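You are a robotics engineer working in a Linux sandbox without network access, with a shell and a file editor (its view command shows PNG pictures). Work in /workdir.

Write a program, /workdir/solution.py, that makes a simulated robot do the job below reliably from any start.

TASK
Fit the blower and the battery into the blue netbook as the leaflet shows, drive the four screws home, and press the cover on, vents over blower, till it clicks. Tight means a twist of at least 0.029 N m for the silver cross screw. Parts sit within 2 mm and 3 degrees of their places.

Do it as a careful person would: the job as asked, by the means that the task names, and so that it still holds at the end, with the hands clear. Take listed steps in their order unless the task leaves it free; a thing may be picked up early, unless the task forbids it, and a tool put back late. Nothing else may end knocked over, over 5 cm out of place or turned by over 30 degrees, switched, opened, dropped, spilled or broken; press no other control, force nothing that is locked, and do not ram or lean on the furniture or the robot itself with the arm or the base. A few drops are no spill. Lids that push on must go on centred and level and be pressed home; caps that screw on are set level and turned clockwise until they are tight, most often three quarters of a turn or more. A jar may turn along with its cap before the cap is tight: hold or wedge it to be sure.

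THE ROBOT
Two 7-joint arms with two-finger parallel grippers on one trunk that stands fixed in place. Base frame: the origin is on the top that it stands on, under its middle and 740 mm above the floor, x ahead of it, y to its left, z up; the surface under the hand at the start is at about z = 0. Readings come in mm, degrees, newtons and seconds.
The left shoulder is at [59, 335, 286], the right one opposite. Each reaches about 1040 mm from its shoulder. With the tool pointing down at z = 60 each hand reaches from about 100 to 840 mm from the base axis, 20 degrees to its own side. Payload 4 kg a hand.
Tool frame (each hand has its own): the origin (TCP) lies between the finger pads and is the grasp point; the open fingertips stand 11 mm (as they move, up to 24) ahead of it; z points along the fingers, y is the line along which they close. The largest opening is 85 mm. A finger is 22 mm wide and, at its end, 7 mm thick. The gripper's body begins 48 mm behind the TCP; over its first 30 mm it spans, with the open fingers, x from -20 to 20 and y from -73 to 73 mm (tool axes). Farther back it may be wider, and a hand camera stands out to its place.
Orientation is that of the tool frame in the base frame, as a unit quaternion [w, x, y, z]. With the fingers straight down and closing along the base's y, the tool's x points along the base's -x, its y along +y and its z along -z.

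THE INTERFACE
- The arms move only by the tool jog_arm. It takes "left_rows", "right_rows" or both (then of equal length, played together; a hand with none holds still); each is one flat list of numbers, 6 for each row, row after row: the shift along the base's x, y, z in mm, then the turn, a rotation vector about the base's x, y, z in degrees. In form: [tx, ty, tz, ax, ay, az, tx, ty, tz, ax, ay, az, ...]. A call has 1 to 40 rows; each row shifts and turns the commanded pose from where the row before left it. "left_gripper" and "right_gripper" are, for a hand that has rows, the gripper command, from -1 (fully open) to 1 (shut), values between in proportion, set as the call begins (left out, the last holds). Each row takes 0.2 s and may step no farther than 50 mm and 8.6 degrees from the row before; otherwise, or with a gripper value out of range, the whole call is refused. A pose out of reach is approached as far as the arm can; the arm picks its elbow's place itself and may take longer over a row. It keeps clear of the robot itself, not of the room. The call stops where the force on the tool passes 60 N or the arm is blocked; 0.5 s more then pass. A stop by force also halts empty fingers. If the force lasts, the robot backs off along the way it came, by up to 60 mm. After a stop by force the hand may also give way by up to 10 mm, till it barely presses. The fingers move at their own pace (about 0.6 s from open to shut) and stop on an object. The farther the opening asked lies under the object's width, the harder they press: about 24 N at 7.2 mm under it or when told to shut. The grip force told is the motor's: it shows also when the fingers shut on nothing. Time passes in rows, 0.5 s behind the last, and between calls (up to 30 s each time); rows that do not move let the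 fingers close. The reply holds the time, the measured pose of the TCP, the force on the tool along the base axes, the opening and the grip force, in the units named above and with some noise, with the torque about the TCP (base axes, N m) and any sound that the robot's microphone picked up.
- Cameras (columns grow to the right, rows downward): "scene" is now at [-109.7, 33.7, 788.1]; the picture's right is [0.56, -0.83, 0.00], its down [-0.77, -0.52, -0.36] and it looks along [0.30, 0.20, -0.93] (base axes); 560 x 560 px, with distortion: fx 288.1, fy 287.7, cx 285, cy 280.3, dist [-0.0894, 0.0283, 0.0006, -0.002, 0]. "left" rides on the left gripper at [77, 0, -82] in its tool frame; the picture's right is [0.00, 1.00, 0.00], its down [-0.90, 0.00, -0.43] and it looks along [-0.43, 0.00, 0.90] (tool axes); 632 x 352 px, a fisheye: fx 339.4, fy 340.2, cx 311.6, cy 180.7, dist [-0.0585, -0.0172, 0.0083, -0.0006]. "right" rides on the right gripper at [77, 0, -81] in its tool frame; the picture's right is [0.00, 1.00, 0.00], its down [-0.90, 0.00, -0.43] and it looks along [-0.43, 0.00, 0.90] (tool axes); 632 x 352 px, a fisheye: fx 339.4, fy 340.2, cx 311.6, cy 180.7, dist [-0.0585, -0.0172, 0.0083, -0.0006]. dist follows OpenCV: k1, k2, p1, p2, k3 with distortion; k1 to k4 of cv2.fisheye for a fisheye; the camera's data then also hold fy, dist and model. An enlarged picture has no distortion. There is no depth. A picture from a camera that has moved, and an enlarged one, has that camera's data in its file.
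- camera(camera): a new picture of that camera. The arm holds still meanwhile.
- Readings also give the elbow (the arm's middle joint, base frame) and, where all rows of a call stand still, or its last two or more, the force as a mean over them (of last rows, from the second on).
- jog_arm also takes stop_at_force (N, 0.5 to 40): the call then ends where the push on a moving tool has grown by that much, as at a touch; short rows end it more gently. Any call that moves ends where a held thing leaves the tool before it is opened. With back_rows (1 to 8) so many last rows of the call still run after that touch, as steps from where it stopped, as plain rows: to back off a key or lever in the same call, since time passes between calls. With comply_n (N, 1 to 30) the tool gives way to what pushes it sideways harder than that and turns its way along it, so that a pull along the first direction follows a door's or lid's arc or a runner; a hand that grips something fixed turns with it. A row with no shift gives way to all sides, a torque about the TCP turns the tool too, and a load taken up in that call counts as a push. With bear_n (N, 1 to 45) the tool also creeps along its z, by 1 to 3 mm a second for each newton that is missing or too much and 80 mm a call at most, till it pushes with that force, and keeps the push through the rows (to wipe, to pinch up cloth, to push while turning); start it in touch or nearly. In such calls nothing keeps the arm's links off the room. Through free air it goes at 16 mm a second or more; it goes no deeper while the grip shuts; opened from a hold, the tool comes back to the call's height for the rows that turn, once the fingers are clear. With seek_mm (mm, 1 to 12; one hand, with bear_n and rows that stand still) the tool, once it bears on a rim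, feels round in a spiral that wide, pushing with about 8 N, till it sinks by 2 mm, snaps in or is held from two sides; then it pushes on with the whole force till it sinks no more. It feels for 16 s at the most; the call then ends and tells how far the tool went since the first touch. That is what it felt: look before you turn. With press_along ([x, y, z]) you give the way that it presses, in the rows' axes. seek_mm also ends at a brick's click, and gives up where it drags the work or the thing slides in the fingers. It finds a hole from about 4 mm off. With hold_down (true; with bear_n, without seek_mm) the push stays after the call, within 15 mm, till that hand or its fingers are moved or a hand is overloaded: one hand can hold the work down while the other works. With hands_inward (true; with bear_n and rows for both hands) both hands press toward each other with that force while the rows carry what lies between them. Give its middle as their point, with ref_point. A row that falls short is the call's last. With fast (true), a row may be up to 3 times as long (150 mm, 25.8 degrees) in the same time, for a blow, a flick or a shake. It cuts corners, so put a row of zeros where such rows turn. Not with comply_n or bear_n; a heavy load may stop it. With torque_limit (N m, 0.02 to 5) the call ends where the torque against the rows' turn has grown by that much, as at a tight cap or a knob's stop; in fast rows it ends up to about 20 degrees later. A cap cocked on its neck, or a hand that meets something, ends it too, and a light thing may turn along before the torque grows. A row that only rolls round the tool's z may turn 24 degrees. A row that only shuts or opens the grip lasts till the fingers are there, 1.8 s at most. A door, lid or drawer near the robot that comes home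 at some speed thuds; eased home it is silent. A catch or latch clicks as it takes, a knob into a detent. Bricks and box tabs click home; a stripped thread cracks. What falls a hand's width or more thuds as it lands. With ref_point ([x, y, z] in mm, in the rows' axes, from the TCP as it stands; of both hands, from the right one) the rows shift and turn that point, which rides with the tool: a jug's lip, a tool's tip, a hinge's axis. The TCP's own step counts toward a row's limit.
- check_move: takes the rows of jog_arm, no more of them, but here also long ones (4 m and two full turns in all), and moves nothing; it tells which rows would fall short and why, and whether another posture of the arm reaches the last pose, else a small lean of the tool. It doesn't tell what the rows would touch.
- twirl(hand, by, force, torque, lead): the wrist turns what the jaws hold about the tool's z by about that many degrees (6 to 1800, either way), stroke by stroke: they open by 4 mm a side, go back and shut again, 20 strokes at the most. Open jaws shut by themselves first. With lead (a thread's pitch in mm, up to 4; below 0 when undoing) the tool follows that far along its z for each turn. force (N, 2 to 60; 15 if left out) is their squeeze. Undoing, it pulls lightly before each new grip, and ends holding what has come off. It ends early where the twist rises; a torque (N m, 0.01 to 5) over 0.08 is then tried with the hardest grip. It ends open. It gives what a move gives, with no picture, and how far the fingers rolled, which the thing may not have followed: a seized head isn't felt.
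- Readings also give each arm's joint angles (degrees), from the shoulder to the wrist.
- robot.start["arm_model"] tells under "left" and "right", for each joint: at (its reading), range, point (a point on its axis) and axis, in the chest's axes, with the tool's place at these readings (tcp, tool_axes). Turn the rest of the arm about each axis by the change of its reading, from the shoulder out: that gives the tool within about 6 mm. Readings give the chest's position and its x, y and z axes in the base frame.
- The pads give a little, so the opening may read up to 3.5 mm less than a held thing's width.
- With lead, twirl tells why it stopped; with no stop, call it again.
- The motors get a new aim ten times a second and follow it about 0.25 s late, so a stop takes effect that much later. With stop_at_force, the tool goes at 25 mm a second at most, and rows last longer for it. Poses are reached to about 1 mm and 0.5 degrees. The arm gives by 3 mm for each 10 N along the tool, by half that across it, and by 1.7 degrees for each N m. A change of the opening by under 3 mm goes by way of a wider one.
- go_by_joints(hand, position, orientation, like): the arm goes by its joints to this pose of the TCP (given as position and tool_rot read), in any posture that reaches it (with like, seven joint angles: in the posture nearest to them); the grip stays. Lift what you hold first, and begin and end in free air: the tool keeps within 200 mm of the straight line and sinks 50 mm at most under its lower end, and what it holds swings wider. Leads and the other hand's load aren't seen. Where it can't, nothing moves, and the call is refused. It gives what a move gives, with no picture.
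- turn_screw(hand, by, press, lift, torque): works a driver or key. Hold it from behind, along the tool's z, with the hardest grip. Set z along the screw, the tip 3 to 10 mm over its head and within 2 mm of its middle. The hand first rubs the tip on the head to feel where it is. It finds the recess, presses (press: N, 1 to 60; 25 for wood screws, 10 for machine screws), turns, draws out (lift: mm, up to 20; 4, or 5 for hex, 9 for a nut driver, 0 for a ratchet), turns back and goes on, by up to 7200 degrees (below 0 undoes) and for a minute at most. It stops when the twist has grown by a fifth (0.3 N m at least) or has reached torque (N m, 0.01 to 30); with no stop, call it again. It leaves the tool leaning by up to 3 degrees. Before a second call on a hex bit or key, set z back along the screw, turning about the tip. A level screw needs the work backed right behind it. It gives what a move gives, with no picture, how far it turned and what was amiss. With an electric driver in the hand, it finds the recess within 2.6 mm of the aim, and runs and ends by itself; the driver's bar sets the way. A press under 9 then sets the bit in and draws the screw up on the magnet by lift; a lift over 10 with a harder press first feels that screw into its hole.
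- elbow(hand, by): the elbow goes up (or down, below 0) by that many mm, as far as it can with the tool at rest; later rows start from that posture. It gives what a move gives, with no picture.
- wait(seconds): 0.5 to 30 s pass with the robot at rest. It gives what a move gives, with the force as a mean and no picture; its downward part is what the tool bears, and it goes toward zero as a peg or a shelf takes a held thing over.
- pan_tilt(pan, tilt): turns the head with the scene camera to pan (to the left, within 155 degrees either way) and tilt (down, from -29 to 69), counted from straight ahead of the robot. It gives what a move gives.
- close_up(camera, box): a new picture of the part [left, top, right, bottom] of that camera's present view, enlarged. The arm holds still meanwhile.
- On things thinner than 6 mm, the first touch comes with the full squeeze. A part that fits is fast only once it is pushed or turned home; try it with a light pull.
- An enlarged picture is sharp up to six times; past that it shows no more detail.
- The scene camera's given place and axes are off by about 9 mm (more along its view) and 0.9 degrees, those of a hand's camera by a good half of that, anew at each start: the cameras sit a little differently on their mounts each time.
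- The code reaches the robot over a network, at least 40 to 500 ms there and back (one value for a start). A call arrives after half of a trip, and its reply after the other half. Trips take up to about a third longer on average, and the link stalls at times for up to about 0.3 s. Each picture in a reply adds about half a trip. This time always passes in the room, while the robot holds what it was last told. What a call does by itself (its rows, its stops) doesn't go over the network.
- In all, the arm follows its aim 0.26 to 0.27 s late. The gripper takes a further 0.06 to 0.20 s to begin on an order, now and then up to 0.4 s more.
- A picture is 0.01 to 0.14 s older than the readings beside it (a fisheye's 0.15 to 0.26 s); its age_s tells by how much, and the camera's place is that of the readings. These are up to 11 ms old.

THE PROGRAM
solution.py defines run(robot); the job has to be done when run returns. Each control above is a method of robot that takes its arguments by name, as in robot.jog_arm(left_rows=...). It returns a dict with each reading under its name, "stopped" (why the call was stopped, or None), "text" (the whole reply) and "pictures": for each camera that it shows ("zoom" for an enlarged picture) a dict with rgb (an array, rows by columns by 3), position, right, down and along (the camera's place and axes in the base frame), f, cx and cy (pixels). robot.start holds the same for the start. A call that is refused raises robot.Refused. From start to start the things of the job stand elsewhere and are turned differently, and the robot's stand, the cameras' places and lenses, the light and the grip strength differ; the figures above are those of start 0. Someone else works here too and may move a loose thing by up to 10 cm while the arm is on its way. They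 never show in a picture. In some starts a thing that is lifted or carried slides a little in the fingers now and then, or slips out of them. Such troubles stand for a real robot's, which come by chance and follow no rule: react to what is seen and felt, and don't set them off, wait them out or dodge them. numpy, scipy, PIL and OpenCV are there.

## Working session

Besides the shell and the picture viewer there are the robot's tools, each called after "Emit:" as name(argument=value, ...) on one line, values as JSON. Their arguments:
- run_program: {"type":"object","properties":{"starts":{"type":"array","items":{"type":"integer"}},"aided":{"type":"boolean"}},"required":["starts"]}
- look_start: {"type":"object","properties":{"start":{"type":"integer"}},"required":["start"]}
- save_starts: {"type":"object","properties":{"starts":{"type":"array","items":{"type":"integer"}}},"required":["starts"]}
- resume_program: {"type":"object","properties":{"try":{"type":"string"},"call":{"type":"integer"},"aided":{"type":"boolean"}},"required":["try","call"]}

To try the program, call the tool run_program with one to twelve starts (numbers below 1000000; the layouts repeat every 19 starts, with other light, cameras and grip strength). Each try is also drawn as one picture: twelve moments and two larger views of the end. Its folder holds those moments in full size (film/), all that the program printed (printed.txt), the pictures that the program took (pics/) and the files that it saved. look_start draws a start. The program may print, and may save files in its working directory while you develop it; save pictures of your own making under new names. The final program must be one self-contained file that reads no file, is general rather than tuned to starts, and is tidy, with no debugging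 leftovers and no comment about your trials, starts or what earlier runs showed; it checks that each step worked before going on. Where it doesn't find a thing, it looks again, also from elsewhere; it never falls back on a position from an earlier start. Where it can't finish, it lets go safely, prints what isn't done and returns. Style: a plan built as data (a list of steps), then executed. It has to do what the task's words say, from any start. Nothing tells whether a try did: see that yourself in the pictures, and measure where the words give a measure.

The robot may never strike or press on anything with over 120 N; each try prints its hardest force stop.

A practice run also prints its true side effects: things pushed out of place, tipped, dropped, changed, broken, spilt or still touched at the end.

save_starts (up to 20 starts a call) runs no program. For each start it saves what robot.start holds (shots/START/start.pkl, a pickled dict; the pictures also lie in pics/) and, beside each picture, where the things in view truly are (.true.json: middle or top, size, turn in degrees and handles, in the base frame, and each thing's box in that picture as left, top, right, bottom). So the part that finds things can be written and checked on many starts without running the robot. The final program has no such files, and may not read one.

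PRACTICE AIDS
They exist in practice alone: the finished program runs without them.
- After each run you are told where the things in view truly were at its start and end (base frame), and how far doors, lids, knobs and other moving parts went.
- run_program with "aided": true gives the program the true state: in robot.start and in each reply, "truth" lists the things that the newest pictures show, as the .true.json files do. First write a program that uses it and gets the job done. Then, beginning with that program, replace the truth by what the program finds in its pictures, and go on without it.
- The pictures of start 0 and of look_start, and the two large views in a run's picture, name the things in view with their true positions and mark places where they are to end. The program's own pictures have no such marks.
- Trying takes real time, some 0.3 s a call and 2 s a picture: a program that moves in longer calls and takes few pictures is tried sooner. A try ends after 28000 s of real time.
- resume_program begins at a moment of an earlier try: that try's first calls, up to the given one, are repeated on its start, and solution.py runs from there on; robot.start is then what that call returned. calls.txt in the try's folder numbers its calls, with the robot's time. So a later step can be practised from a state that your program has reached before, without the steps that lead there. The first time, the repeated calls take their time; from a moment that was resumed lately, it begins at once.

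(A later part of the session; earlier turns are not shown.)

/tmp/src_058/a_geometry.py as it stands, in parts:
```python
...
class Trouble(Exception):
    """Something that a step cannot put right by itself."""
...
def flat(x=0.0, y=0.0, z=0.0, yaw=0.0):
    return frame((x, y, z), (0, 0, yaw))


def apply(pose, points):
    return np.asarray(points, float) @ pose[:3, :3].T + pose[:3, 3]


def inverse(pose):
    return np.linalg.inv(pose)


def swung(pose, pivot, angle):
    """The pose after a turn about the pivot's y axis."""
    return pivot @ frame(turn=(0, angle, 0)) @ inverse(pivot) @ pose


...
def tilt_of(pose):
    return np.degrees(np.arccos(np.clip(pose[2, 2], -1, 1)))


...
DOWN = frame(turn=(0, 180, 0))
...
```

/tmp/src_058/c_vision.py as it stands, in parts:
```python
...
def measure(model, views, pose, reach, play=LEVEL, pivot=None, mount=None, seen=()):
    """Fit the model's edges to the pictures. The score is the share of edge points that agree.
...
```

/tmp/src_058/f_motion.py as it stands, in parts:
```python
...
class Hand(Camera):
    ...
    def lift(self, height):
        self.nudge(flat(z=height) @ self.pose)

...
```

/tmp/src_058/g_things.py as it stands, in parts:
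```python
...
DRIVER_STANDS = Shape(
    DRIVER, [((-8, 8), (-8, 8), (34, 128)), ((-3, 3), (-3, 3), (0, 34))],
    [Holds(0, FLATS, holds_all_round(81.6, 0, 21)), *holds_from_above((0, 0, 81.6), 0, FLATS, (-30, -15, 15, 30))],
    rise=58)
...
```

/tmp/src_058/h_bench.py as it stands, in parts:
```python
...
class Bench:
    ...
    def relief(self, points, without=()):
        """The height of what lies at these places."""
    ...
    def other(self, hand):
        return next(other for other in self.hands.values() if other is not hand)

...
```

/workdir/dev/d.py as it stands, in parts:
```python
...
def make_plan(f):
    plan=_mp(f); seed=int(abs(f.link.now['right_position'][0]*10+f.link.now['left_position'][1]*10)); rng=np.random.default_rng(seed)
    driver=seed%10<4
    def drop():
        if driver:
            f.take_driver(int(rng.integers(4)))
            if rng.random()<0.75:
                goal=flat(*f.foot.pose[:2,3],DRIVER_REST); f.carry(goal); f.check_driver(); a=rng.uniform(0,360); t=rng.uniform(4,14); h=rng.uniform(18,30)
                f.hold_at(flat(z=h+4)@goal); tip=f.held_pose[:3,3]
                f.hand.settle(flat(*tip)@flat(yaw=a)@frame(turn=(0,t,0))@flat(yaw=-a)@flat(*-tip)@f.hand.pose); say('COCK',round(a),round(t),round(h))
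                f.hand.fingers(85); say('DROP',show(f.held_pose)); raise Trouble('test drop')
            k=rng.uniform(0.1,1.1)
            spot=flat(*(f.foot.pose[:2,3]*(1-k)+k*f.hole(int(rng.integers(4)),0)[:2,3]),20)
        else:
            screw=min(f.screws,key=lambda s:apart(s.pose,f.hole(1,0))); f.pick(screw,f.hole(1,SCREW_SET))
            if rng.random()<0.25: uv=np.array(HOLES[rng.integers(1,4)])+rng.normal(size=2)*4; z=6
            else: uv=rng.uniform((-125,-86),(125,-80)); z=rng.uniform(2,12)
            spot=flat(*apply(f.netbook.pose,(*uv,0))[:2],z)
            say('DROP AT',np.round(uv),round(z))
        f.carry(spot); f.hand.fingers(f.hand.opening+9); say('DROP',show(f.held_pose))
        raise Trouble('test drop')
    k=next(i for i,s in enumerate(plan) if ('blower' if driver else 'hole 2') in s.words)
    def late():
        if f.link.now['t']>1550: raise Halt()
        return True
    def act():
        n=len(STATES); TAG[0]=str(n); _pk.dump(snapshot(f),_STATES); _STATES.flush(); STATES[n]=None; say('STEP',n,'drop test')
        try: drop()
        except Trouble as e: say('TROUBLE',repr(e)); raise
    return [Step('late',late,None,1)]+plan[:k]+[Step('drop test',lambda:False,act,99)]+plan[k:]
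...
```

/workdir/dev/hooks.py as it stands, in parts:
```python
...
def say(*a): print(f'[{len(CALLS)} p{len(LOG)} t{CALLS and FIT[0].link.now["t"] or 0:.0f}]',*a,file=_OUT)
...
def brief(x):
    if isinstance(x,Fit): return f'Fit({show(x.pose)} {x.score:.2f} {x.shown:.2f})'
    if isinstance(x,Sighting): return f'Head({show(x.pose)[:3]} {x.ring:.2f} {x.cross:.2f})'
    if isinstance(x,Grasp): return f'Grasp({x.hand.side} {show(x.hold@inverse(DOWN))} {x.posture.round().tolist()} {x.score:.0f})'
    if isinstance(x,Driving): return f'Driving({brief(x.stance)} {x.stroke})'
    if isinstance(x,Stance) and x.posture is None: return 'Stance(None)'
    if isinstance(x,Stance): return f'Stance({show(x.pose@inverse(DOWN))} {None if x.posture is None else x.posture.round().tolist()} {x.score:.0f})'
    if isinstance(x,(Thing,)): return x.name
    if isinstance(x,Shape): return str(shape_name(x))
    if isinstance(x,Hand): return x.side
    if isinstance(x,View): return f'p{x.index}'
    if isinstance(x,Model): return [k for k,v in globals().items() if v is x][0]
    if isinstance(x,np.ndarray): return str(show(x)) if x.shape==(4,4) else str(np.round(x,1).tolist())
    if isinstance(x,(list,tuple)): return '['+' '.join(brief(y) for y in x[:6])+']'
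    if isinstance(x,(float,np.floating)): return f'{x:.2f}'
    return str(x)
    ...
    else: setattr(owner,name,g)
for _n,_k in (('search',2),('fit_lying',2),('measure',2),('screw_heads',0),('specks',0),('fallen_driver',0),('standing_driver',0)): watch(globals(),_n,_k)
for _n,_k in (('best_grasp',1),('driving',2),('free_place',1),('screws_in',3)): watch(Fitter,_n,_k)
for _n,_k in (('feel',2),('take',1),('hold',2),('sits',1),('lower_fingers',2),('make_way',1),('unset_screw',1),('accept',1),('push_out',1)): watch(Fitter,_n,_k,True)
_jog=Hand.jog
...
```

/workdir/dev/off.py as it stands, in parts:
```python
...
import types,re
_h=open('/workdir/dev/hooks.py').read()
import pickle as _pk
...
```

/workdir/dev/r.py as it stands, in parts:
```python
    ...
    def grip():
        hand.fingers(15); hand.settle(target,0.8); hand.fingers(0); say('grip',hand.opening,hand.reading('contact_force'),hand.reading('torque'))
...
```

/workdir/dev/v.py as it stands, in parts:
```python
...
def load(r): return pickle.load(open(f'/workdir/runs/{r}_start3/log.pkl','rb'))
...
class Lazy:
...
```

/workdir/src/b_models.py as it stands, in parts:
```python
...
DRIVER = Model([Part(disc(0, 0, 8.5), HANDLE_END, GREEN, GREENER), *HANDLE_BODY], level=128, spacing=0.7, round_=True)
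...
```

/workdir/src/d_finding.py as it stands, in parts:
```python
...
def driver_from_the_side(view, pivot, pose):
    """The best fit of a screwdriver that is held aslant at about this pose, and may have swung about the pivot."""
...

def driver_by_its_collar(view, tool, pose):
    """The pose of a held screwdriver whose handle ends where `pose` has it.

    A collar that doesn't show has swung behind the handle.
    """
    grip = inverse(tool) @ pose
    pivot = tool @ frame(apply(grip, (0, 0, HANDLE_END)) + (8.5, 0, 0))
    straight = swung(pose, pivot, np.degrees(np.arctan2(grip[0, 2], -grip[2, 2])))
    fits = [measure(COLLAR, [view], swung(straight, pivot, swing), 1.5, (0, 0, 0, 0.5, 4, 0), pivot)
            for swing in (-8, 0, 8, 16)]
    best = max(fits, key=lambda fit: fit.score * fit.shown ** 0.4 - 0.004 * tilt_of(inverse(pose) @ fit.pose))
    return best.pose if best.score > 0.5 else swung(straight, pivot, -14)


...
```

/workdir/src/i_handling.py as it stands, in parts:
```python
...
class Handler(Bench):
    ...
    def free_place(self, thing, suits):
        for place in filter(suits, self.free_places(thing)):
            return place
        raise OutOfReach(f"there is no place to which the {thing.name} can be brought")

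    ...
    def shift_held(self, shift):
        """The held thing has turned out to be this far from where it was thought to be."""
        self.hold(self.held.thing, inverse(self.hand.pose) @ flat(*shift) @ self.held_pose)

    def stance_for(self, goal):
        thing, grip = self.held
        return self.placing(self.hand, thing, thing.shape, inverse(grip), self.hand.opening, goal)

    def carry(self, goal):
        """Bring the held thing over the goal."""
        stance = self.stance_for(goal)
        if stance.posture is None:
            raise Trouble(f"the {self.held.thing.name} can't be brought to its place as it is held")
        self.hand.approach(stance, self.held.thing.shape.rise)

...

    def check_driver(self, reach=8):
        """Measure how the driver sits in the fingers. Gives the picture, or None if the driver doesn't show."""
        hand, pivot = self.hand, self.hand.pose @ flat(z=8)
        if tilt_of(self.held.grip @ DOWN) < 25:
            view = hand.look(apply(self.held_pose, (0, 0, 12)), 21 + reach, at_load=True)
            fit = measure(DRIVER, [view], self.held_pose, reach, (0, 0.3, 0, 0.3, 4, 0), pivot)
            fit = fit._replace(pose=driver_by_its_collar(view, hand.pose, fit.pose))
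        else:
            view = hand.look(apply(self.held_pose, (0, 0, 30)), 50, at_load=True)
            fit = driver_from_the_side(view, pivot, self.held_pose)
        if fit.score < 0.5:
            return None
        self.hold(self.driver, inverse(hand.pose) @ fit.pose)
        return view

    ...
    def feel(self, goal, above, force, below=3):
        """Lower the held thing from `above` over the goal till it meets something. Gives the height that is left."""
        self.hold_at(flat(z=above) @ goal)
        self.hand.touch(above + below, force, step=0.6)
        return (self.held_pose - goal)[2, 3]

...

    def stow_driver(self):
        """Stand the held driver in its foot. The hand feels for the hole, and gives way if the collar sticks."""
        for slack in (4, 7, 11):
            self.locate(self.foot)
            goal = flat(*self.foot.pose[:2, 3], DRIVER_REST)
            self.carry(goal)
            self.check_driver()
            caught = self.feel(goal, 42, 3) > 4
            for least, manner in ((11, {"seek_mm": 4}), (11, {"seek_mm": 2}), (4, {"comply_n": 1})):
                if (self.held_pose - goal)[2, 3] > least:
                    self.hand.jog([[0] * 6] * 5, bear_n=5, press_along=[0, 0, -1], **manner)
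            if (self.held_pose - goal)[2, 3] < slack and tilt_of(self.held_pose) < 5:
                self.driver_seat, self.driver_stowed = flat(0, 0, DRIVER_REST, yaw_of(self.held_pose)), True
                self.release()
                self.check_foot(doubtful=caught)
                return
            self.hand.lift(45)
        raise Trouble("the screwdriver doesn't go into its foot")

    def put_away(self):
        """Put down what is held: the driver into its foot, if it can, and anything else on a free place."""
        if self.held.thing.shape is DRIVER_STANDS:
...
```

```bash
cd /workdir; python3 - <<'E'
p='src/d_finding.py'; s=open(p).read()
s=s.replace('''def driver_by_its_collar(view, tool, pose):
''','''def driver_by_its_handle(view, pivot, pose, reach, slides):
    """The fit of a screwdriver held straight at this pose; or, if that is much better, after one of the slides."""
    fit = partial(measure, DRIVER, [view], reach=reach, play=(0, 0.3, 0, 0.3, 4, 0), pivot=pivot)
    unmoved = fit(pose)
    best = max((fit(swung(pose @ flat(z=slide), pivot, swing)) for slide in slides for swing in (-12, 0, 12)),
               key=lambda other: other.score, default=unmoved)
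    return best if best.score > max(unmoved.score + 0.1, 0.7) else unmoved


def driver_by_its_collar(view, tool, pose):
''')
open(p,'w').write(s)
p='src/i_handling.py'; s=open(p).read()
s=s.replace("def check_driver(self, reach=8):","def check_driver(self, reach=8, slides=()):")
s=s.replace("fit = measure(DRIVER, [view], self.held_pose, reach, (0, 0.3, 0, 0.3, 4, 0), pivot)","fit = driver_by_its_handle(view, pivot, self.held_pose, reach, slides)")
s=s.replace('''            self.check_driver()
            caught = self.feel(goal, 42, 3) > 4''','''            self.check_driver(slides=range(-32, 17, 4) if slack == 4 else (0,))
            caught = self.feel(goal, 42, 3) > 4''')
s=s.replace('''            self.hand.lift(45)
        raise Trouble("the screwdriver doesn't go into its foot")
''','''            self.hand.lift(45)
            with contextlib.suppress(OutOfReach):
                self.gauge_length()
        raise Trouble("the screwdriver doesn't go into its foot")
''')
s=s.replace('''    def stow_driver(self):
''','''    def gauge_length(self):
        """Find how far the held driver sticks out of the fingers, by a touch on a free place."""
        place = self.free_place(self.driver, lambda place: self.stance_for(place).score > 0)
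        self.carry(place)
        self.shift_held((0, 0, self.relief(place[:3, 3]) - self.feel(place, 45, 2, below=15)))
        self.hand.lift(DRIVER_STANDS.rise)

    def stow_driver(self):
''')
open(p,'w').write(s)
E
cat > dev/t12.py <<'E'
from v import *
S=pickle.load(open('/tmp/stows.pkl','rb'))
def err(pose,t): return np.round(apply(inverse(pose),np.array(t['centre']))-(0,0,64),1)[[0,2]].tolist(),round(tilt_of(pose)-t['tilt'],1)
for s in S[int(sys.argv[1])::2]:
    d=s['d']; grip=d['held'][1]
    v=Lazy([d],None)[0]; held=d['tool']@grip; t0=time.time(); pivot=d['tool']@flat(z=8)
    if tilt_of(grip@DOWN)<25:
        a=driver_by_its_handle(v,pivot,held,8,()); b=driver_by_its_handle(v,pivot,held,8,range(-32,17,4))
        pa,pb=(driver_by_its_collar(v,d['tool'],f.pose) for f in (a,b))
        print('S',s['run'],s['i'],round(tilt_of(grip@DOWN)),'old',err(pa,s['t']),round(a.score,2),'new',err(pb,s['t']),round(b.score,2),round(time.time()-t0,1),'*'*(a.score!=b.score),flush=True)
    else:
        b=driver_from_the_side(v,pivot,held)
        print('L',s['run'],s['i'],round(tilt_of(grip@DOWN)),'new',err(b.pose,s['t']),round(b.score,2),round(time.time()-t0,1),flush=True)
E
cd dev; (timeout 200 python3 t12.py 0 > /tmp/o0.txt 2>&1 &); timeout 200 python3 t12.py 1 > /tmp/o1.txt 2>&1; sleep 3; cat /tmp/o0.txt /tmp/o1.txt | sort | sed 's/_start/:/' | cut -c1-110
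```

```text
                                                                                                              
                                                                                                              
    print('S',s['run'],s['i'],round(tilt_of(grip@DOWN)),'old',err(pa,s['t']),round(a.score,2),'new',err(pb,s['
    print('S',s['run'],s['i'],round(tilt_of(grip@DOWN)),'old',err(pa,s['t']),round(a.score,2),'new',err(pb,s['
  File "/workdir/dev/t12.py", line 10, in <module>
  File "/workdir/dev/t12.py", line 10, in <module>
Traceback (most recent call last):
Traceback (most recent call last):
TypeError: can't multiply sequence by non-int of type 'numpy.bool'
TypeError: can't multiply sequence by non-int of type 'numpy.bool'
```

```bash
cd /workdir/dev; sed -i "s/'\*'\*(a.score!=b.score)/'*'*int(a.score!=b.score)/" t12.py; (timeout 200 python3 t12.py 0 > /tmp/o0.txt 2>&1 &); timeout 200 python3 t12.py 1 > /tmp/o1.txt 2>&1; sleep 5; cat /tmp/o0.txt /tmp/o1.txt | sort | sed 's/_start/:/' | cut -c1-110
```

```text
L 054:121 109 52 new ([-1.9, 1.8], np.float64(-1.7)) 0.86 1.3
L 054:121 111 51 new ([-1.2, 0.5], np.float64(-1.6)) 0.85 1.3
L 054:121 113 50 new ([-2.2, 1.3], np.float64(-1.9)) 0.87 1.3
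L 054:121 121 52 new ([-0.9, 0.3], np.float64(2.9)) 0.82 1.2
L 054:121 130 42 new ([-1.5, 1.4], np.float64(-1.7)) 0.86 1.3
L 054:121 54 52 new ([-2.3, 1.6], np.float64(0.2)) 0.88 1.2
L 054:121 62 52 new ([-1.4, 0.3], np.float64(2.5)) 0.83 1.3
L 054:121 71 65 new ([-0.7, -0.4], np.float64(3.4)) 0.76 1.3
L 054:122 73 42 new ([-1.3, 1.0], np.float64(0.9)) 0.84 1.2
L 054:122 81 52 new ([-0.8, -0.6], np.float64(-0.5)) 0.87 1.2
L 054:122 89 65 new ([-1.3, 0.0], np.float64(3.1)) 0.76 1.2
L 054:122 91 73 new ([-0.5, -0.3], np.float64(-3.3)) 0.77 1.3
L 054:124 103 52 new ([-2.0, 0.4], np.float64(-1.2)) 0.89 1.2
L 054:124 111 52 new ([-1.5, 0.1], np.float64(3.0)) 0.86 1.2
L 054:124 142 42 new ([-0.7, -0.3], np.float64(1.7)) 0.83 1.2
L 054:124 150 65 new ([0.2, 0.4], np.float64(0.8)) 0.81 1.3
L 054:124 152 62 new ([0.4, -0.0], np.float64(2.2)) 0.82 1.2
L 054:124 154 62 new ([-0.6, 0.1], np.float64(3.1)) 0.82 1.2
L 054:124 163 52 new ([-1.4, -0.2], np.float64(2.8)) 0.86 1.2
L 054:124 46 65 new ([-1.2, 0.1], np.float64(2.7)) 0.8 1.2
L 054:124 76 42 new ([-1.3, 0.4], np.float64(-1.0)) 0.86 1.3
L 054:124 78 30 new ([-0.2, 0.4], np.float64(1.7)) 0.86 1.2
L 054:124 80 39 new ([-0.3, -0.2], np.float64(0.9)) 0.88 1.2
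L 054:124 88 65 new ([-1.2, 0.1], np.float64(2.4)) 0.79 1.1
L 054:124 96 65 new ([-1.1, -0.4], np.float64(2.5)) 0.79 1.2
L 056:121 39 65 new ([-1.0, -0.5], np.float64(0.6)) 0.79 1.2
L 056:121 47 65 new ([-0.8, -0.8], np.float64(3.3)) 0.75 1.2
L 056:121 49 74 new ([-1.7, -0.0], np.float64(-3.1)) 0.76 1.2
L 056:126 130 65 new ([-2.4, 0.1], np.float64(4.1)) 0.78 1.3
L 056:126 132 75 new ([-3.4, -0.4], np.float64(-4.5)) 0.77 1.3
L 056:126 144 65 new ([-1.5, -0.0], np.float64(2.6)) 0.78 1.4
L 056:126 40 52 new ([-1.7, 0.9], np.float64(1.8)) 0.86 1.2
L 056:126 54 78 new ([-1.4, 0.2], np.float64(1.8)) 0.76 1.3
L 056:126 62 52 new ([-0.4, -0.2], np.float64(-1.4)) 0.88 1.3
L 056:126 75 30 new ([0.2, -0.7], np.float64(-0.6)) 0.82 1.3
L 056:126 77 26 new ([0.5, -0.9], np.float64(0.8)) 0.82 1.4
L 056:126 97 52 new ([-0.8, 0.3], np.float64(-0.0)) 0.87 1.3
L 056:128 38 52 new ([-0.8, -0.7], np.float64(0.3)) 0.86 1.3
L 056:128 48 65 new ([-1.2, -0.4], np.float64(4.2)) 0.75 1.2
L 056:128 60 42 new ([-1.5, -0.1], np.float64(1.9)) 0.82 1.3
L 056:128 71 65 new ([-1.3, -1.4], np.float64(3.7)) 0.84 1.2
L 056:128 98 65 new ([-0.9, -0.7], np.float64(4.0)) 0.81 1.3
L 056:130 121 52 new ([-1.5, -0.2], np.float64(1.7)) 0.87 1.2
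L 056:130 151 65 new ([-1.4, -0.6], np.float64(2.1)) 0.8 1.2
L 056:130 178 65 new ([-1.1, -0.1], np.float64(4.4)) 0.77 1.3
L 056:130 222 65 new ([-1.3, -0.2], np.float64(2.5)) 0.77 1.3
L 056:130 43 78 new ([-4.7, -0.2], np.float64(9.2)) 0.67 1.4
S 046:120 104 0 old ([-0.3, -0.4], np.float64(-0.8)) 0.89 new ([-0.3, -0.4], np.float64(-0.8)) 0.89 1.1 
S 046:120 160 1 old ([-0.4, 0.3], np.float64(0.2)) 0.87 new ([-0.4, 0.3], np.float64(0.2)) 0.87 1.0 
S 046:121 131 1 old ([0.1, 0.3], np.float64(0.2)) 0.91 new ([0.1, 0.3], np.float64(0.2)) 0.91 1.2 
S 046:123 118 7 old ([-0.2, -0.1], np.float64(0.5)) 0.82 new ([-0.2, -0.1], np.float64(0.5)) 0.82 0.9 
S 046:123 150 1 old ([0.1, 0.1], np.float64(0.1)) 0.84 new ([0.1, 0.1], np.float64(0.1)) 0.84 1.0 
S 046:123 88 7 old ([0.7, 1.2], np.float64(0.0)) 0.89 new ([0.7, 1.2], np.float64(0.0)) 0.89 1.1 
S 046:124 140 1 old ([-1.0, 0.2], np.float64(0.5)) 0.91 new ([-1.0, 0.2], np.float64(0.5)) 0.91 1.1 
S 046:124 78 7 old ([-0.2, 1.1], np.float64(0.2)) 0.89 new ([-0.2, 1.1], np.float64(0.2)) 0.89 1.0 
S 046:125 146 0 old ([0.3, 0.1], np.float64(0.6)) 0.89 new ([0.3, 0.1], np.float64(0.6)) 0.89 0.9 
S 046:126 120 0 old ([0.4, 0.6], np.float64(0.4)) 0.87 new ([0.4, 0.6], np.float64(0.4)) 0.87 1.0 
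S 046:126 151 6 old ([-0.1, 0.8], np.float64(-0.8)) 0.72 new ([1.9, 9.0], np.float64(0.3)) 0.83 1.0 *
S 046:127 138 2 old ([0.5, 0.1], np.float64(0.0)) 0.84 new ([0.5, 0.1], np.float64(0.0)) 0.84 1.0 
S 046:128 126 1 old ([-0.5, -0.1], np.float64(0.1)) 0.91 new ([-0.5, -0.1], np.float64(0.1)) 0.91 1.1 
S 046:129 108 0 old ([-0.5, 1.2], np.float64(-0.4)) 0.84 new ([-0.5, 1.2], np.float64(-0.4)) 0.84 0.9 
S 046:129 117 3 old ([-0.6, 0.8], np.float64(0.1)) 0.87 new ([-0.6, 0.8], np.float64(0.1)) 0.87 0.9 
S 046:129 154 1 old ([-0.5, 0.0], np.float64(0.1)) 0.87 new ([-0.5, 0.0], np.float64(0.1)) 0.87 1.1 
S 046:129 176 1 old ([-1.3, -2.4], np.float64(-0.8)) 0.87 new ([-1.3, -2.4], np.float64(-0.8)) 0.87 1.1 
S 046:129 99 1 old ([-0.5, 0.1], np.float64(0.1)) 0.91 new ([-0.5, 0.1], np.float64(0.1)) 0.91 1.1 
S 054:121 34 0 old ([1.5, -3.0], np.float64(-0.5)) 0.91 new ([1.5, -3.0], np.float64(-0.5)) 0.91 1.2 
S 054:121 39 0 old ([4.2, -7.2], np.float64(-1.4)) 0.83 new ([4.2, -7.2], np.float64(-1.4)) 0.83 1.3 
S 054:121 41 1 old ([4.3, -7.8], np.float64(-0.6)) 0.83 new ([4.3, -7.8], np.float64(-0.6)) 0.83 1.3 
S 054:121 43 1 old ([4.3, -7.3], np.float64(-0.7)) 0.85 new ([4.3, -7.3], np.float64(-0.7)) 0.85 1.3 
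S 054:122 99 0 old ([-2.5, 7.9], np.float64(-1.2)) 0.77 new ([-2.5, 7.9], np.float64(-1.2)) 0.77 1.0 
S 054:124 34 0 old ([0.9, 0.3], np.float64(0.1)) 0.91 new ([0.9, 0.3], np.float64(0.1)) 0.91 1.2 
S 056:126 110 0 old ([-1.9, 6.2], np.float64(-0.0)) 0.85 new ([-1.9, 6.2], np.float64(-0.0)) 0.85 1.1 
S 056:126 112 1 old ([-1.6, 5.9], np.float64(0.1)) 0.85 new ([-1.6, 5.9], np.float64(0.1)) 0.85 1.2 
S 056:128 84 0 old ([4.4, 8.1], np.float64(-0.1)) 0.78 new ([-0.0, -0.7], np.float64(-0.5)) 0.91 1.1 *
S 056:128 86 1 old ([4.0, 8.8], np.float64(0.3)) 0.8 new ([4.0, 8.8], np.float64(0.3)) 0.8 1.1 
S 056:130 164 0 old ([3.5, 7.8], np.float64(-0.1)) 0.84 new ([3.5, 7.8], np.float64(-0.1)) 0.84 1.1 
S 056:130 166 1 old ([3.1, 7.1], np.float64(0.2)) 0.82 new ([3.1, 7.1], np.float64(0.2)) 0.82 1.2 
S 056:130 235 0 old ([3.7, 7.3], np.float64(0.6)) 0.8 new ([3.7, 7.3], np.float64(0.6)) 0.8 1.2 
S 056:130 237 2 old ([3.3, 7.0], np.float64(0.4)) 0.8 new ([3.3, 7.0], np.float64(0.4)) 0.8 1.1 
```

```bash
cd /workdir; python3 - <<'E'
p='src/d_finding.py'; s=open(p).read()
s=s.replace("return best if best.score > max(unmoved.score + 0.1, 0.7) else unmoved","return best if best.score > max(unmoved.score + 0.18, 0.75) else unmoved")
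open(p,'w').write(s)
p='src/i_handling.py'; s=open(p).read()
s=s.replace("self.check_driver(slides=range(-32, 17, 4) if slack == 4 else (0,))","self.check_driver(slides=range(-32, 17, 8))")
open(p,'w').write(s)
s=open('dev/d.py').read()
s=s.replace("driver=seed%10<4","driver=True; N=[0]")
s=s.replace("            if rng.random()<0.75:\n","""            N[0]+=1
            if N[0]==1:
                u=rng.choice([8,13,18,25,-10]); f.hand.lift(30); f.shift_held((0,0,u)); say('FALSE SLIDE',u); raise Trouble('test slide')
            if rng.random()<0.5:
""")
s=s.replace("1550","760").replace("1650","860")
open('dev/d5.py','w').write(s)
s=open('dev/hooks.py').read()
s=s.replace("('accept',1),","('accept',1),('gauge_length',0),").replace("('standing_driver',0))","('standing_driver',0),('driver_from_the_side',0),('driver_by_its_handle',0))")
s=s.replace("if isinstance(x,Model): return [k for k,v in globals().items() if v is x][0]","if isinstance(x,Model): return next((k for k,v in globals().items() if v is x),'model')")
open('dev/hooks.py','w').write(s)
E
./build.sh dev/hooks.py dev/d5.py; cat dev/tr.sh
```

```text
#!/bin/sh
awk -F'[][ ]' -v a=$2 -v b=$3 '$2>=a && $2<=b' /workdir/runs/$1/trace.txt | grep -v "screw_heads\|measure\|jog {'[a-z]*_gripper': [-0]\|specks\|fit_lying\|best_grasp.*Grasp\|42 -> \[\]\| hold \|lower_fingers.*True\|raise the hand" | sed 's/| screws/|/; s/j3,7 [^o]*open/open/; s/\.0\([],]\)/\1/g; s/SCREW_//g' | cut -c1-${4:-170}
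```

Emit:
run_program(starts=[120,121,122,124,126,127,128,130,142,149], aided=true)

```text
start 120: the program ran to its end; ended at 766 s after 444 calls; force stops 0; side effects: none; picture: runs/059_start120/film.png
truly, at the start (base frame, mm): netbook blower middle [243.0, -72.0, 4.0], turned -146.0 degrees; flat netbook battery middle [250.0, 78.0, 17.0], turned 0.0 degrees; silver cross screw middle [72.0, 105.0, 6.0], turned -47.0 degrees; silver cross screw middle [64.0, -89.0, 6.0], turned 179.0 degrees; silver cross screw middle [89.0, -116.0, 6.0], turned -48.0 degrees; silver cross screw middle [65.0, 218.0, 6.0], turned 98.0 degrees; blue netbook cover middle [105.0, 659.0, 22.0], turned 15.0 degrees; green cross screwdriver middle [336.0, -53.0, 70.0], turned -87.0 degrees; screwdriver foot middle [335.0, -53.0, 20.0], turned -87.0 degrees; battery rest middle [250.0, 71.0, 6.0], turned 0.0 degrees; leaflet middle [512.0, 262.0, 133.0], turned -91.0 degrees; screw rail middle [150.0, -35.0, 9.0], turned -90.0 degrees; blue netbook middle [235.0, 300.0, 13.0], turned -90.0 degrees; new case fan middle [170.0, -200.0, 5.0], turned -90.0 degrees; cover rest middle [125.0, 582.0, 10.0], turned 116.0 degrees
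truly, at the end (base frame, mm): netbook blower middle [243.0, -73.0, 4.0], turned -146.0 degrees; flat netbook battery middle [250.0, 78.0, 17.0], turned 0.0 degrees; blue netbook cover middle [105.0, 659.0, 22.0], turned 15.0 degrees; green cross screwdriver middle [335.0, -54.0, 70.0], turned -135.0 degrees; screwdriver foot middle [336.0, -55.0, 20.0], turned -84.0 degrees; battery rest middle [250.0, 71.0, 6.0], turned 0.0 degrees; screw rail middle [150.0, -35.0, 9.0], turned -90.0 degrees; new case fan middle [170.0, -200.0, 5.0], turned -90.0 degrees; leaflet middle [512.0, 262.0, 133.0], turned -91.0 degrees; mini computer lid middle [215.0, -370.0, 63.0], turned -90.0 degrees; blue netbook middle [241.0, 301.0, 13.0], turned -90.0 degrees; mini computer middle [215.0, -370.0, 29.0], turned -90.0 degrees; leaflet middle [429.0, -400.0, 133.0], turned -90.0 degrees

start 121: the program ran to its end; ended at 778 s after 458 calls; force stops 0; side effects: none; picture: runs/059_start121/film.png
truly, at the start (base frame, mm): netbook blower middle [274.0, -61.0, 4.0], turned -69.0 degrees; flat netbook battery middle [292.0, 101.0, 17.0], turned 3.0 degrees; silver cross screw middle [148.0, -191.0, 6.0], turned -155.0 degrees; silver cross screw middle [138.0, 288.0, 6.0], turned 70.0 degrees; silver cross screw middle [157.0, 255.0, 6.0], turned 145.0 degrees; silver cross screw middle [263.0, 37.0, 6.0], turned 92.0 degrees; blue netbook cover middle [150.0, 629.0, 23.0], turned 58.0 degrees; green cross screwdriver middle [382.0, -16.0, 70.0], turned -91.0 degrees; screwdriver foot middle [381.0, -16.0, 20.0], turned -91.0 degrees; battery rest middle [292.0, 94.0, 6.0], turned 3.0 degrees; screw rail middle [200.0, -35.0, 9.0], turned -90.0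 degrees; new case fan middle [220.0, -200.0, 5.0], turned -90.0 degrees; blue netbook middle [285.0, 300.0, 13.0], turned -90.0 degrees; leaflet middle [543.0, 325.0, 133.0], turned -93.0 degrees; mini computer lid middle [265.0, -370.0, 63.0], turned -90.0 degrees
truly, at the end (base frame, mm): netbook blower middle [274.0, -87.0, 4.0], turned -94.0 degrees; flat netbook battery middle [291.0, 103.0, 17.0], turned 2.0 degrees; silver cross screw middle [138.0, 288.0, 6.0], turned 70.0 degrees; silver cross screw middle [157.0, 255.0, 6.0], turned 145.0 degrees; silver cross screw middle [271.0, 11.0, 3.0], turned -71.0 degrees; blue netbook cover middle [150.0, 629.0, 23.0], turned 58.0 degrees; green cross screwdriver middle [284.0, 53.0, 64.0], turned 154.0 degrees; battery rest middle [292.0, 94.0, 6.0], turned 3.0 degrees; blue netbook middle [285.0, 300.0, 13.0], turned -90.0 degrees; screw rail middle [200.0, -35.0, 9.0], turned -90.0 degrees; screwdriver foot middle [378.0, -18.0, 20.0], turned -82.0 degrees; leaflet middle [543.0, 325.0, 133.0], turned -93.0 degrees; new case fan middle [220.0, -200.0, 5.0], turned -90.0 degrees

start 122: the program ran to its end; ended at 776 s after 384 calls; force stops 0; side effects: none; picture: runs/059_start122/film.png
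truly, at the start (base frame, mm): netbook blower middle [319.0, -76.0, 4.0], turned -86.0 degrees; flat netbook battery middle [288.0, 90.0, 17.0], turned -2.0 degrees; silver cross screw middle [33.0, -94.0, 6.0], turned 172.0 degrees; silver cross screw middle [419.0, -93.0, 6.0], turned 48.0 degrees; silver cross screw middle [21.0, 171.0, 6.0], turned 132.0 degrees; silver cross screw middle [147.0, 111.0, 6.0], turned -129.0 degrees; blue netbook cover middle [212.0, 687.0, 23.0], turned 86.0 degrees; green cross screwdriver middle [485.0, -5.0, 70.0], turned -120.0 degrees; leaflet middle [567.0, 350.0, 133.0], turned -101.0 degrees; battery rest middle [287.0, 83.0, 6.0], turned -2.0 degrees; screwdriver foot middle [484.0, -5.0, 20.0], turned -120.0 degrees; screw rail middle [200.0, -35.0, 9.0], turned -90.0 degrees; blue netbook middle [285.0, 300.0, 13.0], turned -90.0 degrees; new case fan middle [220.0, -200.0, 5.0], turned -90.0 degrees
truly, at the end (base frame, mm): netbook blower middle [319.0, -76.0, 4.0], turned -86.0 degrees; flat netbook battery middle [288.0, 90.0, 17.0], turned -3.0 degrees; silver cross screw middle [419.0, -93.0, 6.0], turned 48.0 degrees; silver cross screw middle [147.0, 111.0, 6.0], turned -129.0 degrees; blue netbook cover middle [212.0, 687.0, 23.0], turned 86.0 degrees; green cross screwdriver middle [481.0, -1.0, 70.0], turned 135.0 degrees; screwdriver foot middle [481.0, 1.0, 20.0], turned -114.0 degrees; battery rest middle [287.0, 83.0, 6.0], turned -2.0 degrees; screw rail middle [200.0, -35.0, 9.0], turned -90.0 degrees; leaflet middle [567.0, 350.0, 133.0], turned -101.0 degrees; new case fan middle [220.0, -200.0, 5.0], turned -90.0 degrees; blue netbook middle [285.0, 300.0, 13.0], turned -90.0 degrees; leaflet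 middle [479.0, -400.0, 133.0], turned -90.0 degrees; mini computer lid middle [265.0, -370.0, 63.0], turned -90.0 degrees

start 124: the program ran to its end; ended at 816 s after 427 calls; force stops 0; side effects: none; picture: runs/059_start124/film.png
truly, at the start (base frame, mm): netbook blower middle [280.0, -166.0, 4.0], turned -112.0 degrees; flat netbook battery middle [310.0, -14.0, 17.0], turned -2.0 degrees; silver cross screw middle [140.0, -233.0, 6.0], turned -142.0 degrees; silver cross screw middle [145.0, 137.0, 6.0], turned -123.0 degrees; silver cross screw middle [101.0, 13.0, 6.0], turned -18.0 degrees; blue netbook cover middle [288.0, 483.0, 22.0], turned -167.0 degrees; green cross screwdriver middle [392.0, -143.0, 70.0], turned -73.0 degrees; screwdriver foot middle [391.0, -143.0, 20.0], turned -73.0 degrees; leaflet middle [583.0, 167.0, 133.0], turned -96.0 degrees; battery rest middle [310.0, -21.0, 6.0], turned -2.0 degrees; cover rest middle [320.0, 551.0, 10.0], turned 101.0 degrees; screw rail middle [200.0, -135.0, 9.0], turned -90.0 degrees; blue netbook middle [285.0, 200.0, 13.0], turned -90.0 degrees; new case fan middle [220.0, -300.0, 5.0], turned -90.0 degrees
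truly, at the end (base frame, mm): netbook blower middle [280.0, -166.0, 4.0], turned -112.0 degrees; flat netbook battery middle [311.0, -14.0, 17.0], turned -2.0 degrees; silver cross screw middle [140.0, -233.0, 6.0], turned -142.0 degrees; silver cross screw middle [145.0, 137.0, 6.0], turned -123.0 degrees; silver cross screw middle [101.0, 13.0, 6.0], turned -18.0 degrees; blue netbook cover middle [288.0, 483.0, 22.0], turned -167.0 degrees; green cross screwdriver middle [393.0, -149.0, 70.0], turned -157.0 degrees; screwdriver foot middle [395.0, -149.0, 20.0], turned -76.0 degrees; battery rest middle [310.0, -21.0, 6.0], turned -2.0 degrees; new case fan middle [220.0, -300.0, 5.0], turned -90.0 degrees; screw rail middle [200.0, -135.0, 9.0], turned -90.0 degrees; leaflet middle [479.0, -500.0, 133.0], turned -90.0 degrees; mini computer lid middle [265.0, -470.0, 63.0], turned -90.0 degrees; mini computer middle [265.0, -470.0, 29.0], turned -90.0 degrees; knurled thumb screw middle [206.0, -529.0, 63.0], turned -90.0 degrees; leaflet middle [583.0, 167.0, 133.0], turned -96.0 degrees

start 126: the program ran to its end; ended at 811 s after 372 calls; force stops 0; side effects: none; picture: runs/059_start126/film.png
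truly, at the start (base frame, mm): netbook blower middle [280.0, -200.0, 4.0], turned 124.0 degrees; flat netbook battery middle [271.0, -13.0, 17.0], turned -2.0 degrees; silver cross screw middle [100.0, 222.0, 6.0], turned 160.0 degrees; silver cross screw middle [145.0, 178.0, 6.0], turned -16.0 degrees; silver cross screw middle [219.0, -222.0, 6.0], turned -89.0 degrees; silver cross screw middle [251.0, -117.0, 6.0], turned 134.0 degrees; blue netbook cover middle [260.0, 551.0, 23.0], turned 142.0 degrees; green cross screwdriver middle [379.0, -148.0, 70.0], turned -110.0 degrees; leaflet middle [547.0, 128.0, 133.0], turned -84.0 degrees; battery rest middle [271.0, -20.0, 6.0], turned -2.0 degrees; cover rest middle [266.0, 475.0, 10.0], turned 78.0 degrees; screwdriver foot middle [378.0, -148.0, 20.0], turned -110.0 degrees; blue netbook middle [285.0, 200.0, 13.0], turned -90.0 degrees; screw rail middle [200.0, -135.0, 9.0], turned -90.0 degrees
truly, at the end (base frame, mm): netbook blower middle [278.0, -202.0, 4.0], turned 125.0 degrees; flat netbook battery middle [271.0, -13.0, 17.0], turned -2.0 degrees; silver cross screw middle [100.0, 222.0, 6.0], turned 160.0 degrees; silver cross screw middle [145.0, 178.0, 6.0], turned -16.0 degrees; silver cross screw middle [219.0, -222.0, 6.0], turned -89.0 degrees; silver cross screw middle [251.0, -117.0, 6.0], turned 134.0 degrees; blue netbook cover middle [260.0, 551.0, 23.0], turned 142.0 degrees; screwdriver foot middle [374.0, -150.0, 20.0], turned -120.0 degrees; green cross screwdriver middle [237.0, -216.0, 11.0], turned -169.0 degrees; screw rail middle [200.0, -135.0, 9.0], turned -90.0 degrees; new case fan middle [211.0, -304.0, 5.0], turned -82.0 degrees; battery rest middle [271.0, -20.0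, 6.0], turned -2.0 degrees; mini computer lid middle [265.0, -470.0, 63.0], turned -90.0 degrees; leaflet middle [479.0, -500.0, 133.0], turned -90.0 degrees; mini computer middle [265.0, -470.0, 29.0], turned -90.0 degrees; leaflet middle [547.0, 128.0, 133.0], turned -84.0 degrees

start 127: the program ran to its end; ended at 779 s after 458 calls; force stops 0; side effects: nb driver is still touched; picture: runs/059_start127/film.png
truly, at the start (base frame, mm): netbook blower middle [46.0, -99.0, 4.0], turned 17.0 degrees; flat netbook battery middle [240.0, -258.0, 17.0], turned 0.0 degrees; silver cross screw middle [221.0, -372.0, 6.0], turned 117.0 degrees; silver cross screw middle [66.0, -106.0, 14.0], turned -100.0 degrees; silver cross screw middle [194.0, -444.0, 6.0], turned -3.0 degrees; blue netbook cover middle [300.0, 289.0, 23.0], turned -153.0 degrees; leaflet middle [493.0, -153.0, 133.0], turned -90.0 degrees; blue netbook middle [235.0, -50.0, 13.0], turned -90.0 degrees; leaflet middle [429.0, -750.0, 133.0], turned -90.0 degrees; green cross screwdriver middle [351.0, -342.0, 70.0], turned -92.0 degrees; battery rest middle [240.0, -265.0, 6.0], turned 0.0 degrees; cover rest middle [355.0, 231.0, 10.0], turned 105.0 degrees; screwdriver foot middle [350.0, -342.0, 20.0], turned -92.0 degrees; mini computer lid middle [215.0, -720.0, 63.0], turned -90.0 degrees; mini computer middle [215.0, -720.0, 29.0], turned -90.0 degrees; new case fan middle [170.0, -550.0, 5.0], turned -90.0 degrees
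truly, at the end (base frame, mm): netbook blower middle [46.0, -99.0, 4.0], turned 17.0 degrees; flat netbook battery middle [240.0, -258.0, 17.0], turned 0.0 degrees; silver cross screw middle [221.0, -372.0, 6.0], turned 117.0 degrees; silver cross screw middle [66.0, -106.0, 14.0], turned -100.0 degrees; silver cross screw middle [194.0, -444.0, 6.0], turned -3.0 degrees; silver cross screw middle [345.0, -421.0, 3.0], turned -41.0 degrees; blue netbook cover middle [300.0, 289.0, 23.0], turned -153.0 degrees; green cross screwdriver middle [365.0, -343.0, 82.0], turned -162.0 degrees; screwdriver foot middle [347.0, -332.0, 20.0], turned -99.0 degrees; leaflet middle [493.0, -153.0, 133.0], turned -90.0 degrees; screw rail middle [150.0, -385.0, 9.0], turned -90.0 degrees; new case fan middle [170.0, -550.0, 5.0], turned -90.0 degrees; blue netbook middle [235.0, -50.0, 13.0], turned -90.0 degrees; mini computer lid middle [215.0, -720.0, 63.0], turned -90.0 degrees; leaflet middle [429.0, -750.0, 133.0], turned -90.0 degrees; mini computer middle [215.0, -720.0, 29.0], turned -90.0 degrees

start 128: the program ran to its end; ended at 771 s after 350 calls; force stops 0; side effects: none; picture: runs/059_start128/film.png
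truly, at the start (base frame, mm): netbook blower middle [99.0, 207.0, 4.0], turned -108.0 degrees; flat netbook battery middle [301.0, -16.0, 17.0], turned 1.0 degrees; silver cross screw middle [116.0, -124.0, 6.0], turned 141.0 degrees; silver cross screw middle [138.0, -73.0, 6.0], turned 162.0 degrees; silver cross screw middle [470.0, -119.0, 6.0], turned 26.0 degrees; silver cross screw middle [126.0, 104.0, 6.0], turned 89.0 degrees; blue netbook cover middle [240.0, 584.0, 23.0], turned 24.0 degrees; green cross screwdriver middle [312.0, -106.0, 70.0], turned -88.0 degrees; leaflet middle [560.0, 124.0, 133.0], turned -84.0 degrees; battery rest middle [301.0, -23.0, 6.0], turned 1.0 degrees; blue netbook middle [285.0, 200.0, 13.0], turned -90.0 degrees; screwdriver foot middle [311.0, -106.0, 20.0], turned -87.0 degrees; screw rail middle [200.0, -135.0, 9.0], turned -90.0 degrees; cover rest middle [264.0, 519.0, 10.0], turned 87.0 degrees
truly, at the end (base frame, mm): netbook blower middle [99.0, 207.0, 4.0], turned -108.0 degrees; flat netbook battery middle [301.0, -16.0, 17.0], turned 1.0 degrees; silver cross screw middle [470.0, -119.0, 6.0], turned 26.0 degrees; silver cross screw middle [126.0, 104.0, 6.0], turned 89.0 degrees; blue netbook cover middle [240.0, 584.0, 23.0], turned 24.0 degrees; green cross screwdriver middle [290.0, -31.0, 40.0], turned 91.0 degrees; battery rest middle [301.0, -23.0, 6.0], turned 1.0 degrees; screwdriver foot middle [305.0, -103.0, 20.0], turned -87.0 degrees; blue netbook middle [285.0, 200.0, 13.0], turned -90.0 degrees; screw rail middle [199.0, -135.0, 9.0], turned -91.0 degrees; leaflet middle [560.0, 124.0, 133.0], turned -84.0 degrees; new case fan middle [220.0, -300.0, 5.0], turned -90.0 degrees

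start 130: the program ran to its end; ended at 794 s after 434 calls; force stops 0; side effects: none; picture: runs/059_start130/film.png
truly, at the start (base frame, mm): netbook blower middle [238.0, 30.0, 4.0], turned -90.0 degrees; flat netbook battery middle [256.0, 136.0, 17.0], turned 1.0 degrees; silver cross screw middle [272.0, -25.0, 6.0], turned 26.0 degrees; silver cross screw middle [86.0, -129.0, 6.0], turned 19.0 degrees; silver cross screw middle [112.0, 93.0, 6.0], turned 154.0 degrees; silver cross screw middle [243.0, 18.0, 14.0], turned 37.0 degrees; blue netbook cover middle [197.0, 723.0, 23.0], turned -133.0 degrees; leaflet middle [526.0, 353.0, 133.0], turned -83.0 degrees; green cross screwdriver middle [353.0, 35.0, 70.0], turned -118.0 degrees; screwdriver foot middle [353.0, 36.0, 20.0], turned -118.0 degrees; blue netbook middle [235.0, 350.0, 13.0], turned -90.0 degrees; battery rest middle [256.0, 129.0, 6.0], turned 1.0 degrees; cover rest middle [217.0, 660.0, 10.0], turned 113.0 degrees; screw rail middle [150.0, 15.0, 9.0], turned -90.0 degrees
truly, at the end (base frame, mm): netbook blower middle [238.0, 30.0, 4.0], turned -90.0 degrees; flat netbook battery middle [248.0, 144.0, 17.0], turned 6.0 degrees; silver cross screw middle [272.0, -25.0, 6.0], turned 26.0 degrees; silver cross screw middle [112.0, 93.0, 6.0], turned 154.0 degrees; silver cross screw middle [243.0, 18.0, 14.0], turned 37.0 degrees; blue netbook cover middle [197.0, 723.0, 23.0], turned -133.0 degrees; green cross screwdriver middle [344.0, 39.0, 70.0], turned -91.0 degrees; screwdriver foot middle [346.0, 39.0, 20.0], turned -117.0 degrees; battery rest middle [256.0, 129.0, 6.0], turned 1.0 degrees; screw rail middle [150.0, 15.0, 9.0], turned -90.0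 degrees; new case fan middle [170.0, -150.0, 5.0], turned -90.0 degrees; leaflet middle [429.0, -350.0, 133.0], turned -90.0 degrees; mini computer lid middle [215.0, -320.0, 63.0], turned -90.0 degrees; mini computer middle [215.0, -320.0, 29.0], turned -90.0 degrees; knurled thumb screw middle [156.0, -379.0, 63.0], turned -90.0 degrees; leaflet middle [526.0, 353.0, 133.0], turned -83.0 degrees

start 142: the program ran to its end; ended at 651 s after 337 calls; force stops 0; side effects: none; picture: runs/059_start142/film.png
truly, at the start (base frame, mm): netbook blower middle [332.0, -416.0, 4.0], turned -170.0 degrees; flat netbook battery middle [290.0, -208.0, 17.0], turned 0.0 degrees; silver cross screw middle [293.0, -290.0, 6.0], turned 127.0 degrees; silver cross screw middle [130.0, -159.0, 6.0], turned -174.0 degrees; silver cross screw middle [348.0, -266.0, 6.0], turned -69.0 degrees; silver cross screw middle [219.0, -442.0, 6.0], turned -132.0 degrees; blue netbook cover middle [317.0, 408.0, 22.0], turned -33.0 degrees; green cross screwdriver middle [384.0, -334.0, 70.0], turned -86.0 degrees; leaflet middle [536.0, -69.0, 133.0], turned -92.0 degrees; blue netbook middle [285.0, 0.0, 13.0], turned -90.0 degrees; screwdriver foot middle [383.0, -334.0, 20.0], turned -86.0 degrees; screw rail middle [200.0, -335.0, 9.0], turned -90.0 degrees; new case fan middle [220.0, -500.0, 5.0], turned -90.0 degrees; leaflet middle [479.0, -700.0, 133.0], turned -90.0 degrees; mini computer lid middle [265.0, -670.0, 63.0], turned -90.0 degrees; mini computer middle [265.0, -670.0, 29.0], turned -90.0 degrees
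truly, at the end (base frame, mm): netbook blower middle [332.0, -416.0, 4.0], turned -170.0 degrees; flat netbook battery middle [290.0, -208.0, 17.0], turned 0.0 degrees; silver cross screw middle [293.0, -290.0, 6.0], turned 127.0 degrees; silver cross screw middle [130.0, -159.0, 6.0], turned -174.0 degrees; silver cross screw middle [348.0, -266.0, 6.0], turned -69.0 degrees; silver cross screw middle [219.0, -442.0, 6.0], turned -132.0 degrees; blue netbook cover middle [317.0, 408.0, 22.0], turned -33.0 degrees
Stopped (pick up the fallen screwdriver: the screwdriver is out of reach). Not done: pick up the fallen screwdriver; drop test; fit the blower; fit the battery; stand a screw in hole 1; stand a screw in hole 2; stand a screw in hole 3; stand a screw in hole 4; drive the screw in hole 1 home; drive the screw in hole 2 home; drive the screw in hole 3 home; drive the screw in hole 4 home; put the screwdriver back; lay the cover on; press the cover till it clicks.

start 149: the program ran to its end; ended at 853 s after 467 calls; force stops 0; side effects: none; picture: runs/059_start149/film.png
truly, at the start (base frame, mm): netbook blower middle [238.0, 30.0, 4.0], turned -90.0 degrees; flat netbook battery middle [256.0, 136.0, 17.0], turned 1.0 degrees; silver cross screw middle [272.0, -25.0, 6.0], turned 26.0 degrees; silver cross screw middle [86.0, -129.0, 6.0], turned 19.0 degrees; silver cross screw middle [112.0, 93.0, 6.0], turned 154.0 degrees; silver cross screw middle [243.0, 18.0, 14.0], turned 37.0 degrees; blue netbook cover middle [197.0, 723.0, 23.0], turned -133.0 degrees; green cross screwdriver middle [353.0, 35.0, 70.0], turned -118.0 degrees; screwdriver foot middle [353.0, 36.0, 20.0], turned -118.0 degrees; leaflet middle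 [526.0, 353.0, 133.0], turned -83.0 degrees; battery rest middle [256.0, 129.0, 6.0], turned 1.0 degrees; cover rest middle [217.0, 660.0, 10.0], turned 113.0 degrees; blue netbook middle [235.0, 350.0, 13.0], turned -90.0 degrees; screw rail middle [150.0, 15.0, 9.0], turned -90.0 degrees; new case fan middle [170.0, -150.0, 5.0], turned -90.0 degrees; leaflet middle [429.0, -350.0, 133.0], turned -90.0 degrees
truly, at the end (base frame, mm): netbook blower middle [238.0, 30.0, 4.0], turned -90.0 degrees; flat netbook battery middle [256.0, 136.0, 17.0], turned 1.0 degrees; silver cross screw middle [272.0, -25.0, 6.0], turned 26.0 degrees; silver cross screw middle [112.0, 93.0, 6.0], turned 154.0 degrees; silver cross screw middle [243.0, 18.0, 14.0], turned 37.0 degrees; blue netbook cover middle [197.0, 723.0, 23.0], turned -133.0 degrees; green cross screwdriver middle [349.0, 29.0, 70.0], turned 165.0 degrees; screwdriver foot middle [351.0, 30.0, 20.0], turned -114.0 degrees; battery rest middle [256.0, 129.0, 6.0], turned 1.0 degrees; screw rail middle [150.0, 15.0, 9.0], turned -90.0 degrees; blue netbook middle [254.0, 350.0, 13.0], turned -90.0 degrees; new case fan middle [170.0, -150.0, 5.0], turned -90.0 degrees; leaflet middle [526.0, 353.0, 133.0], turned -83.0 degrees
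```

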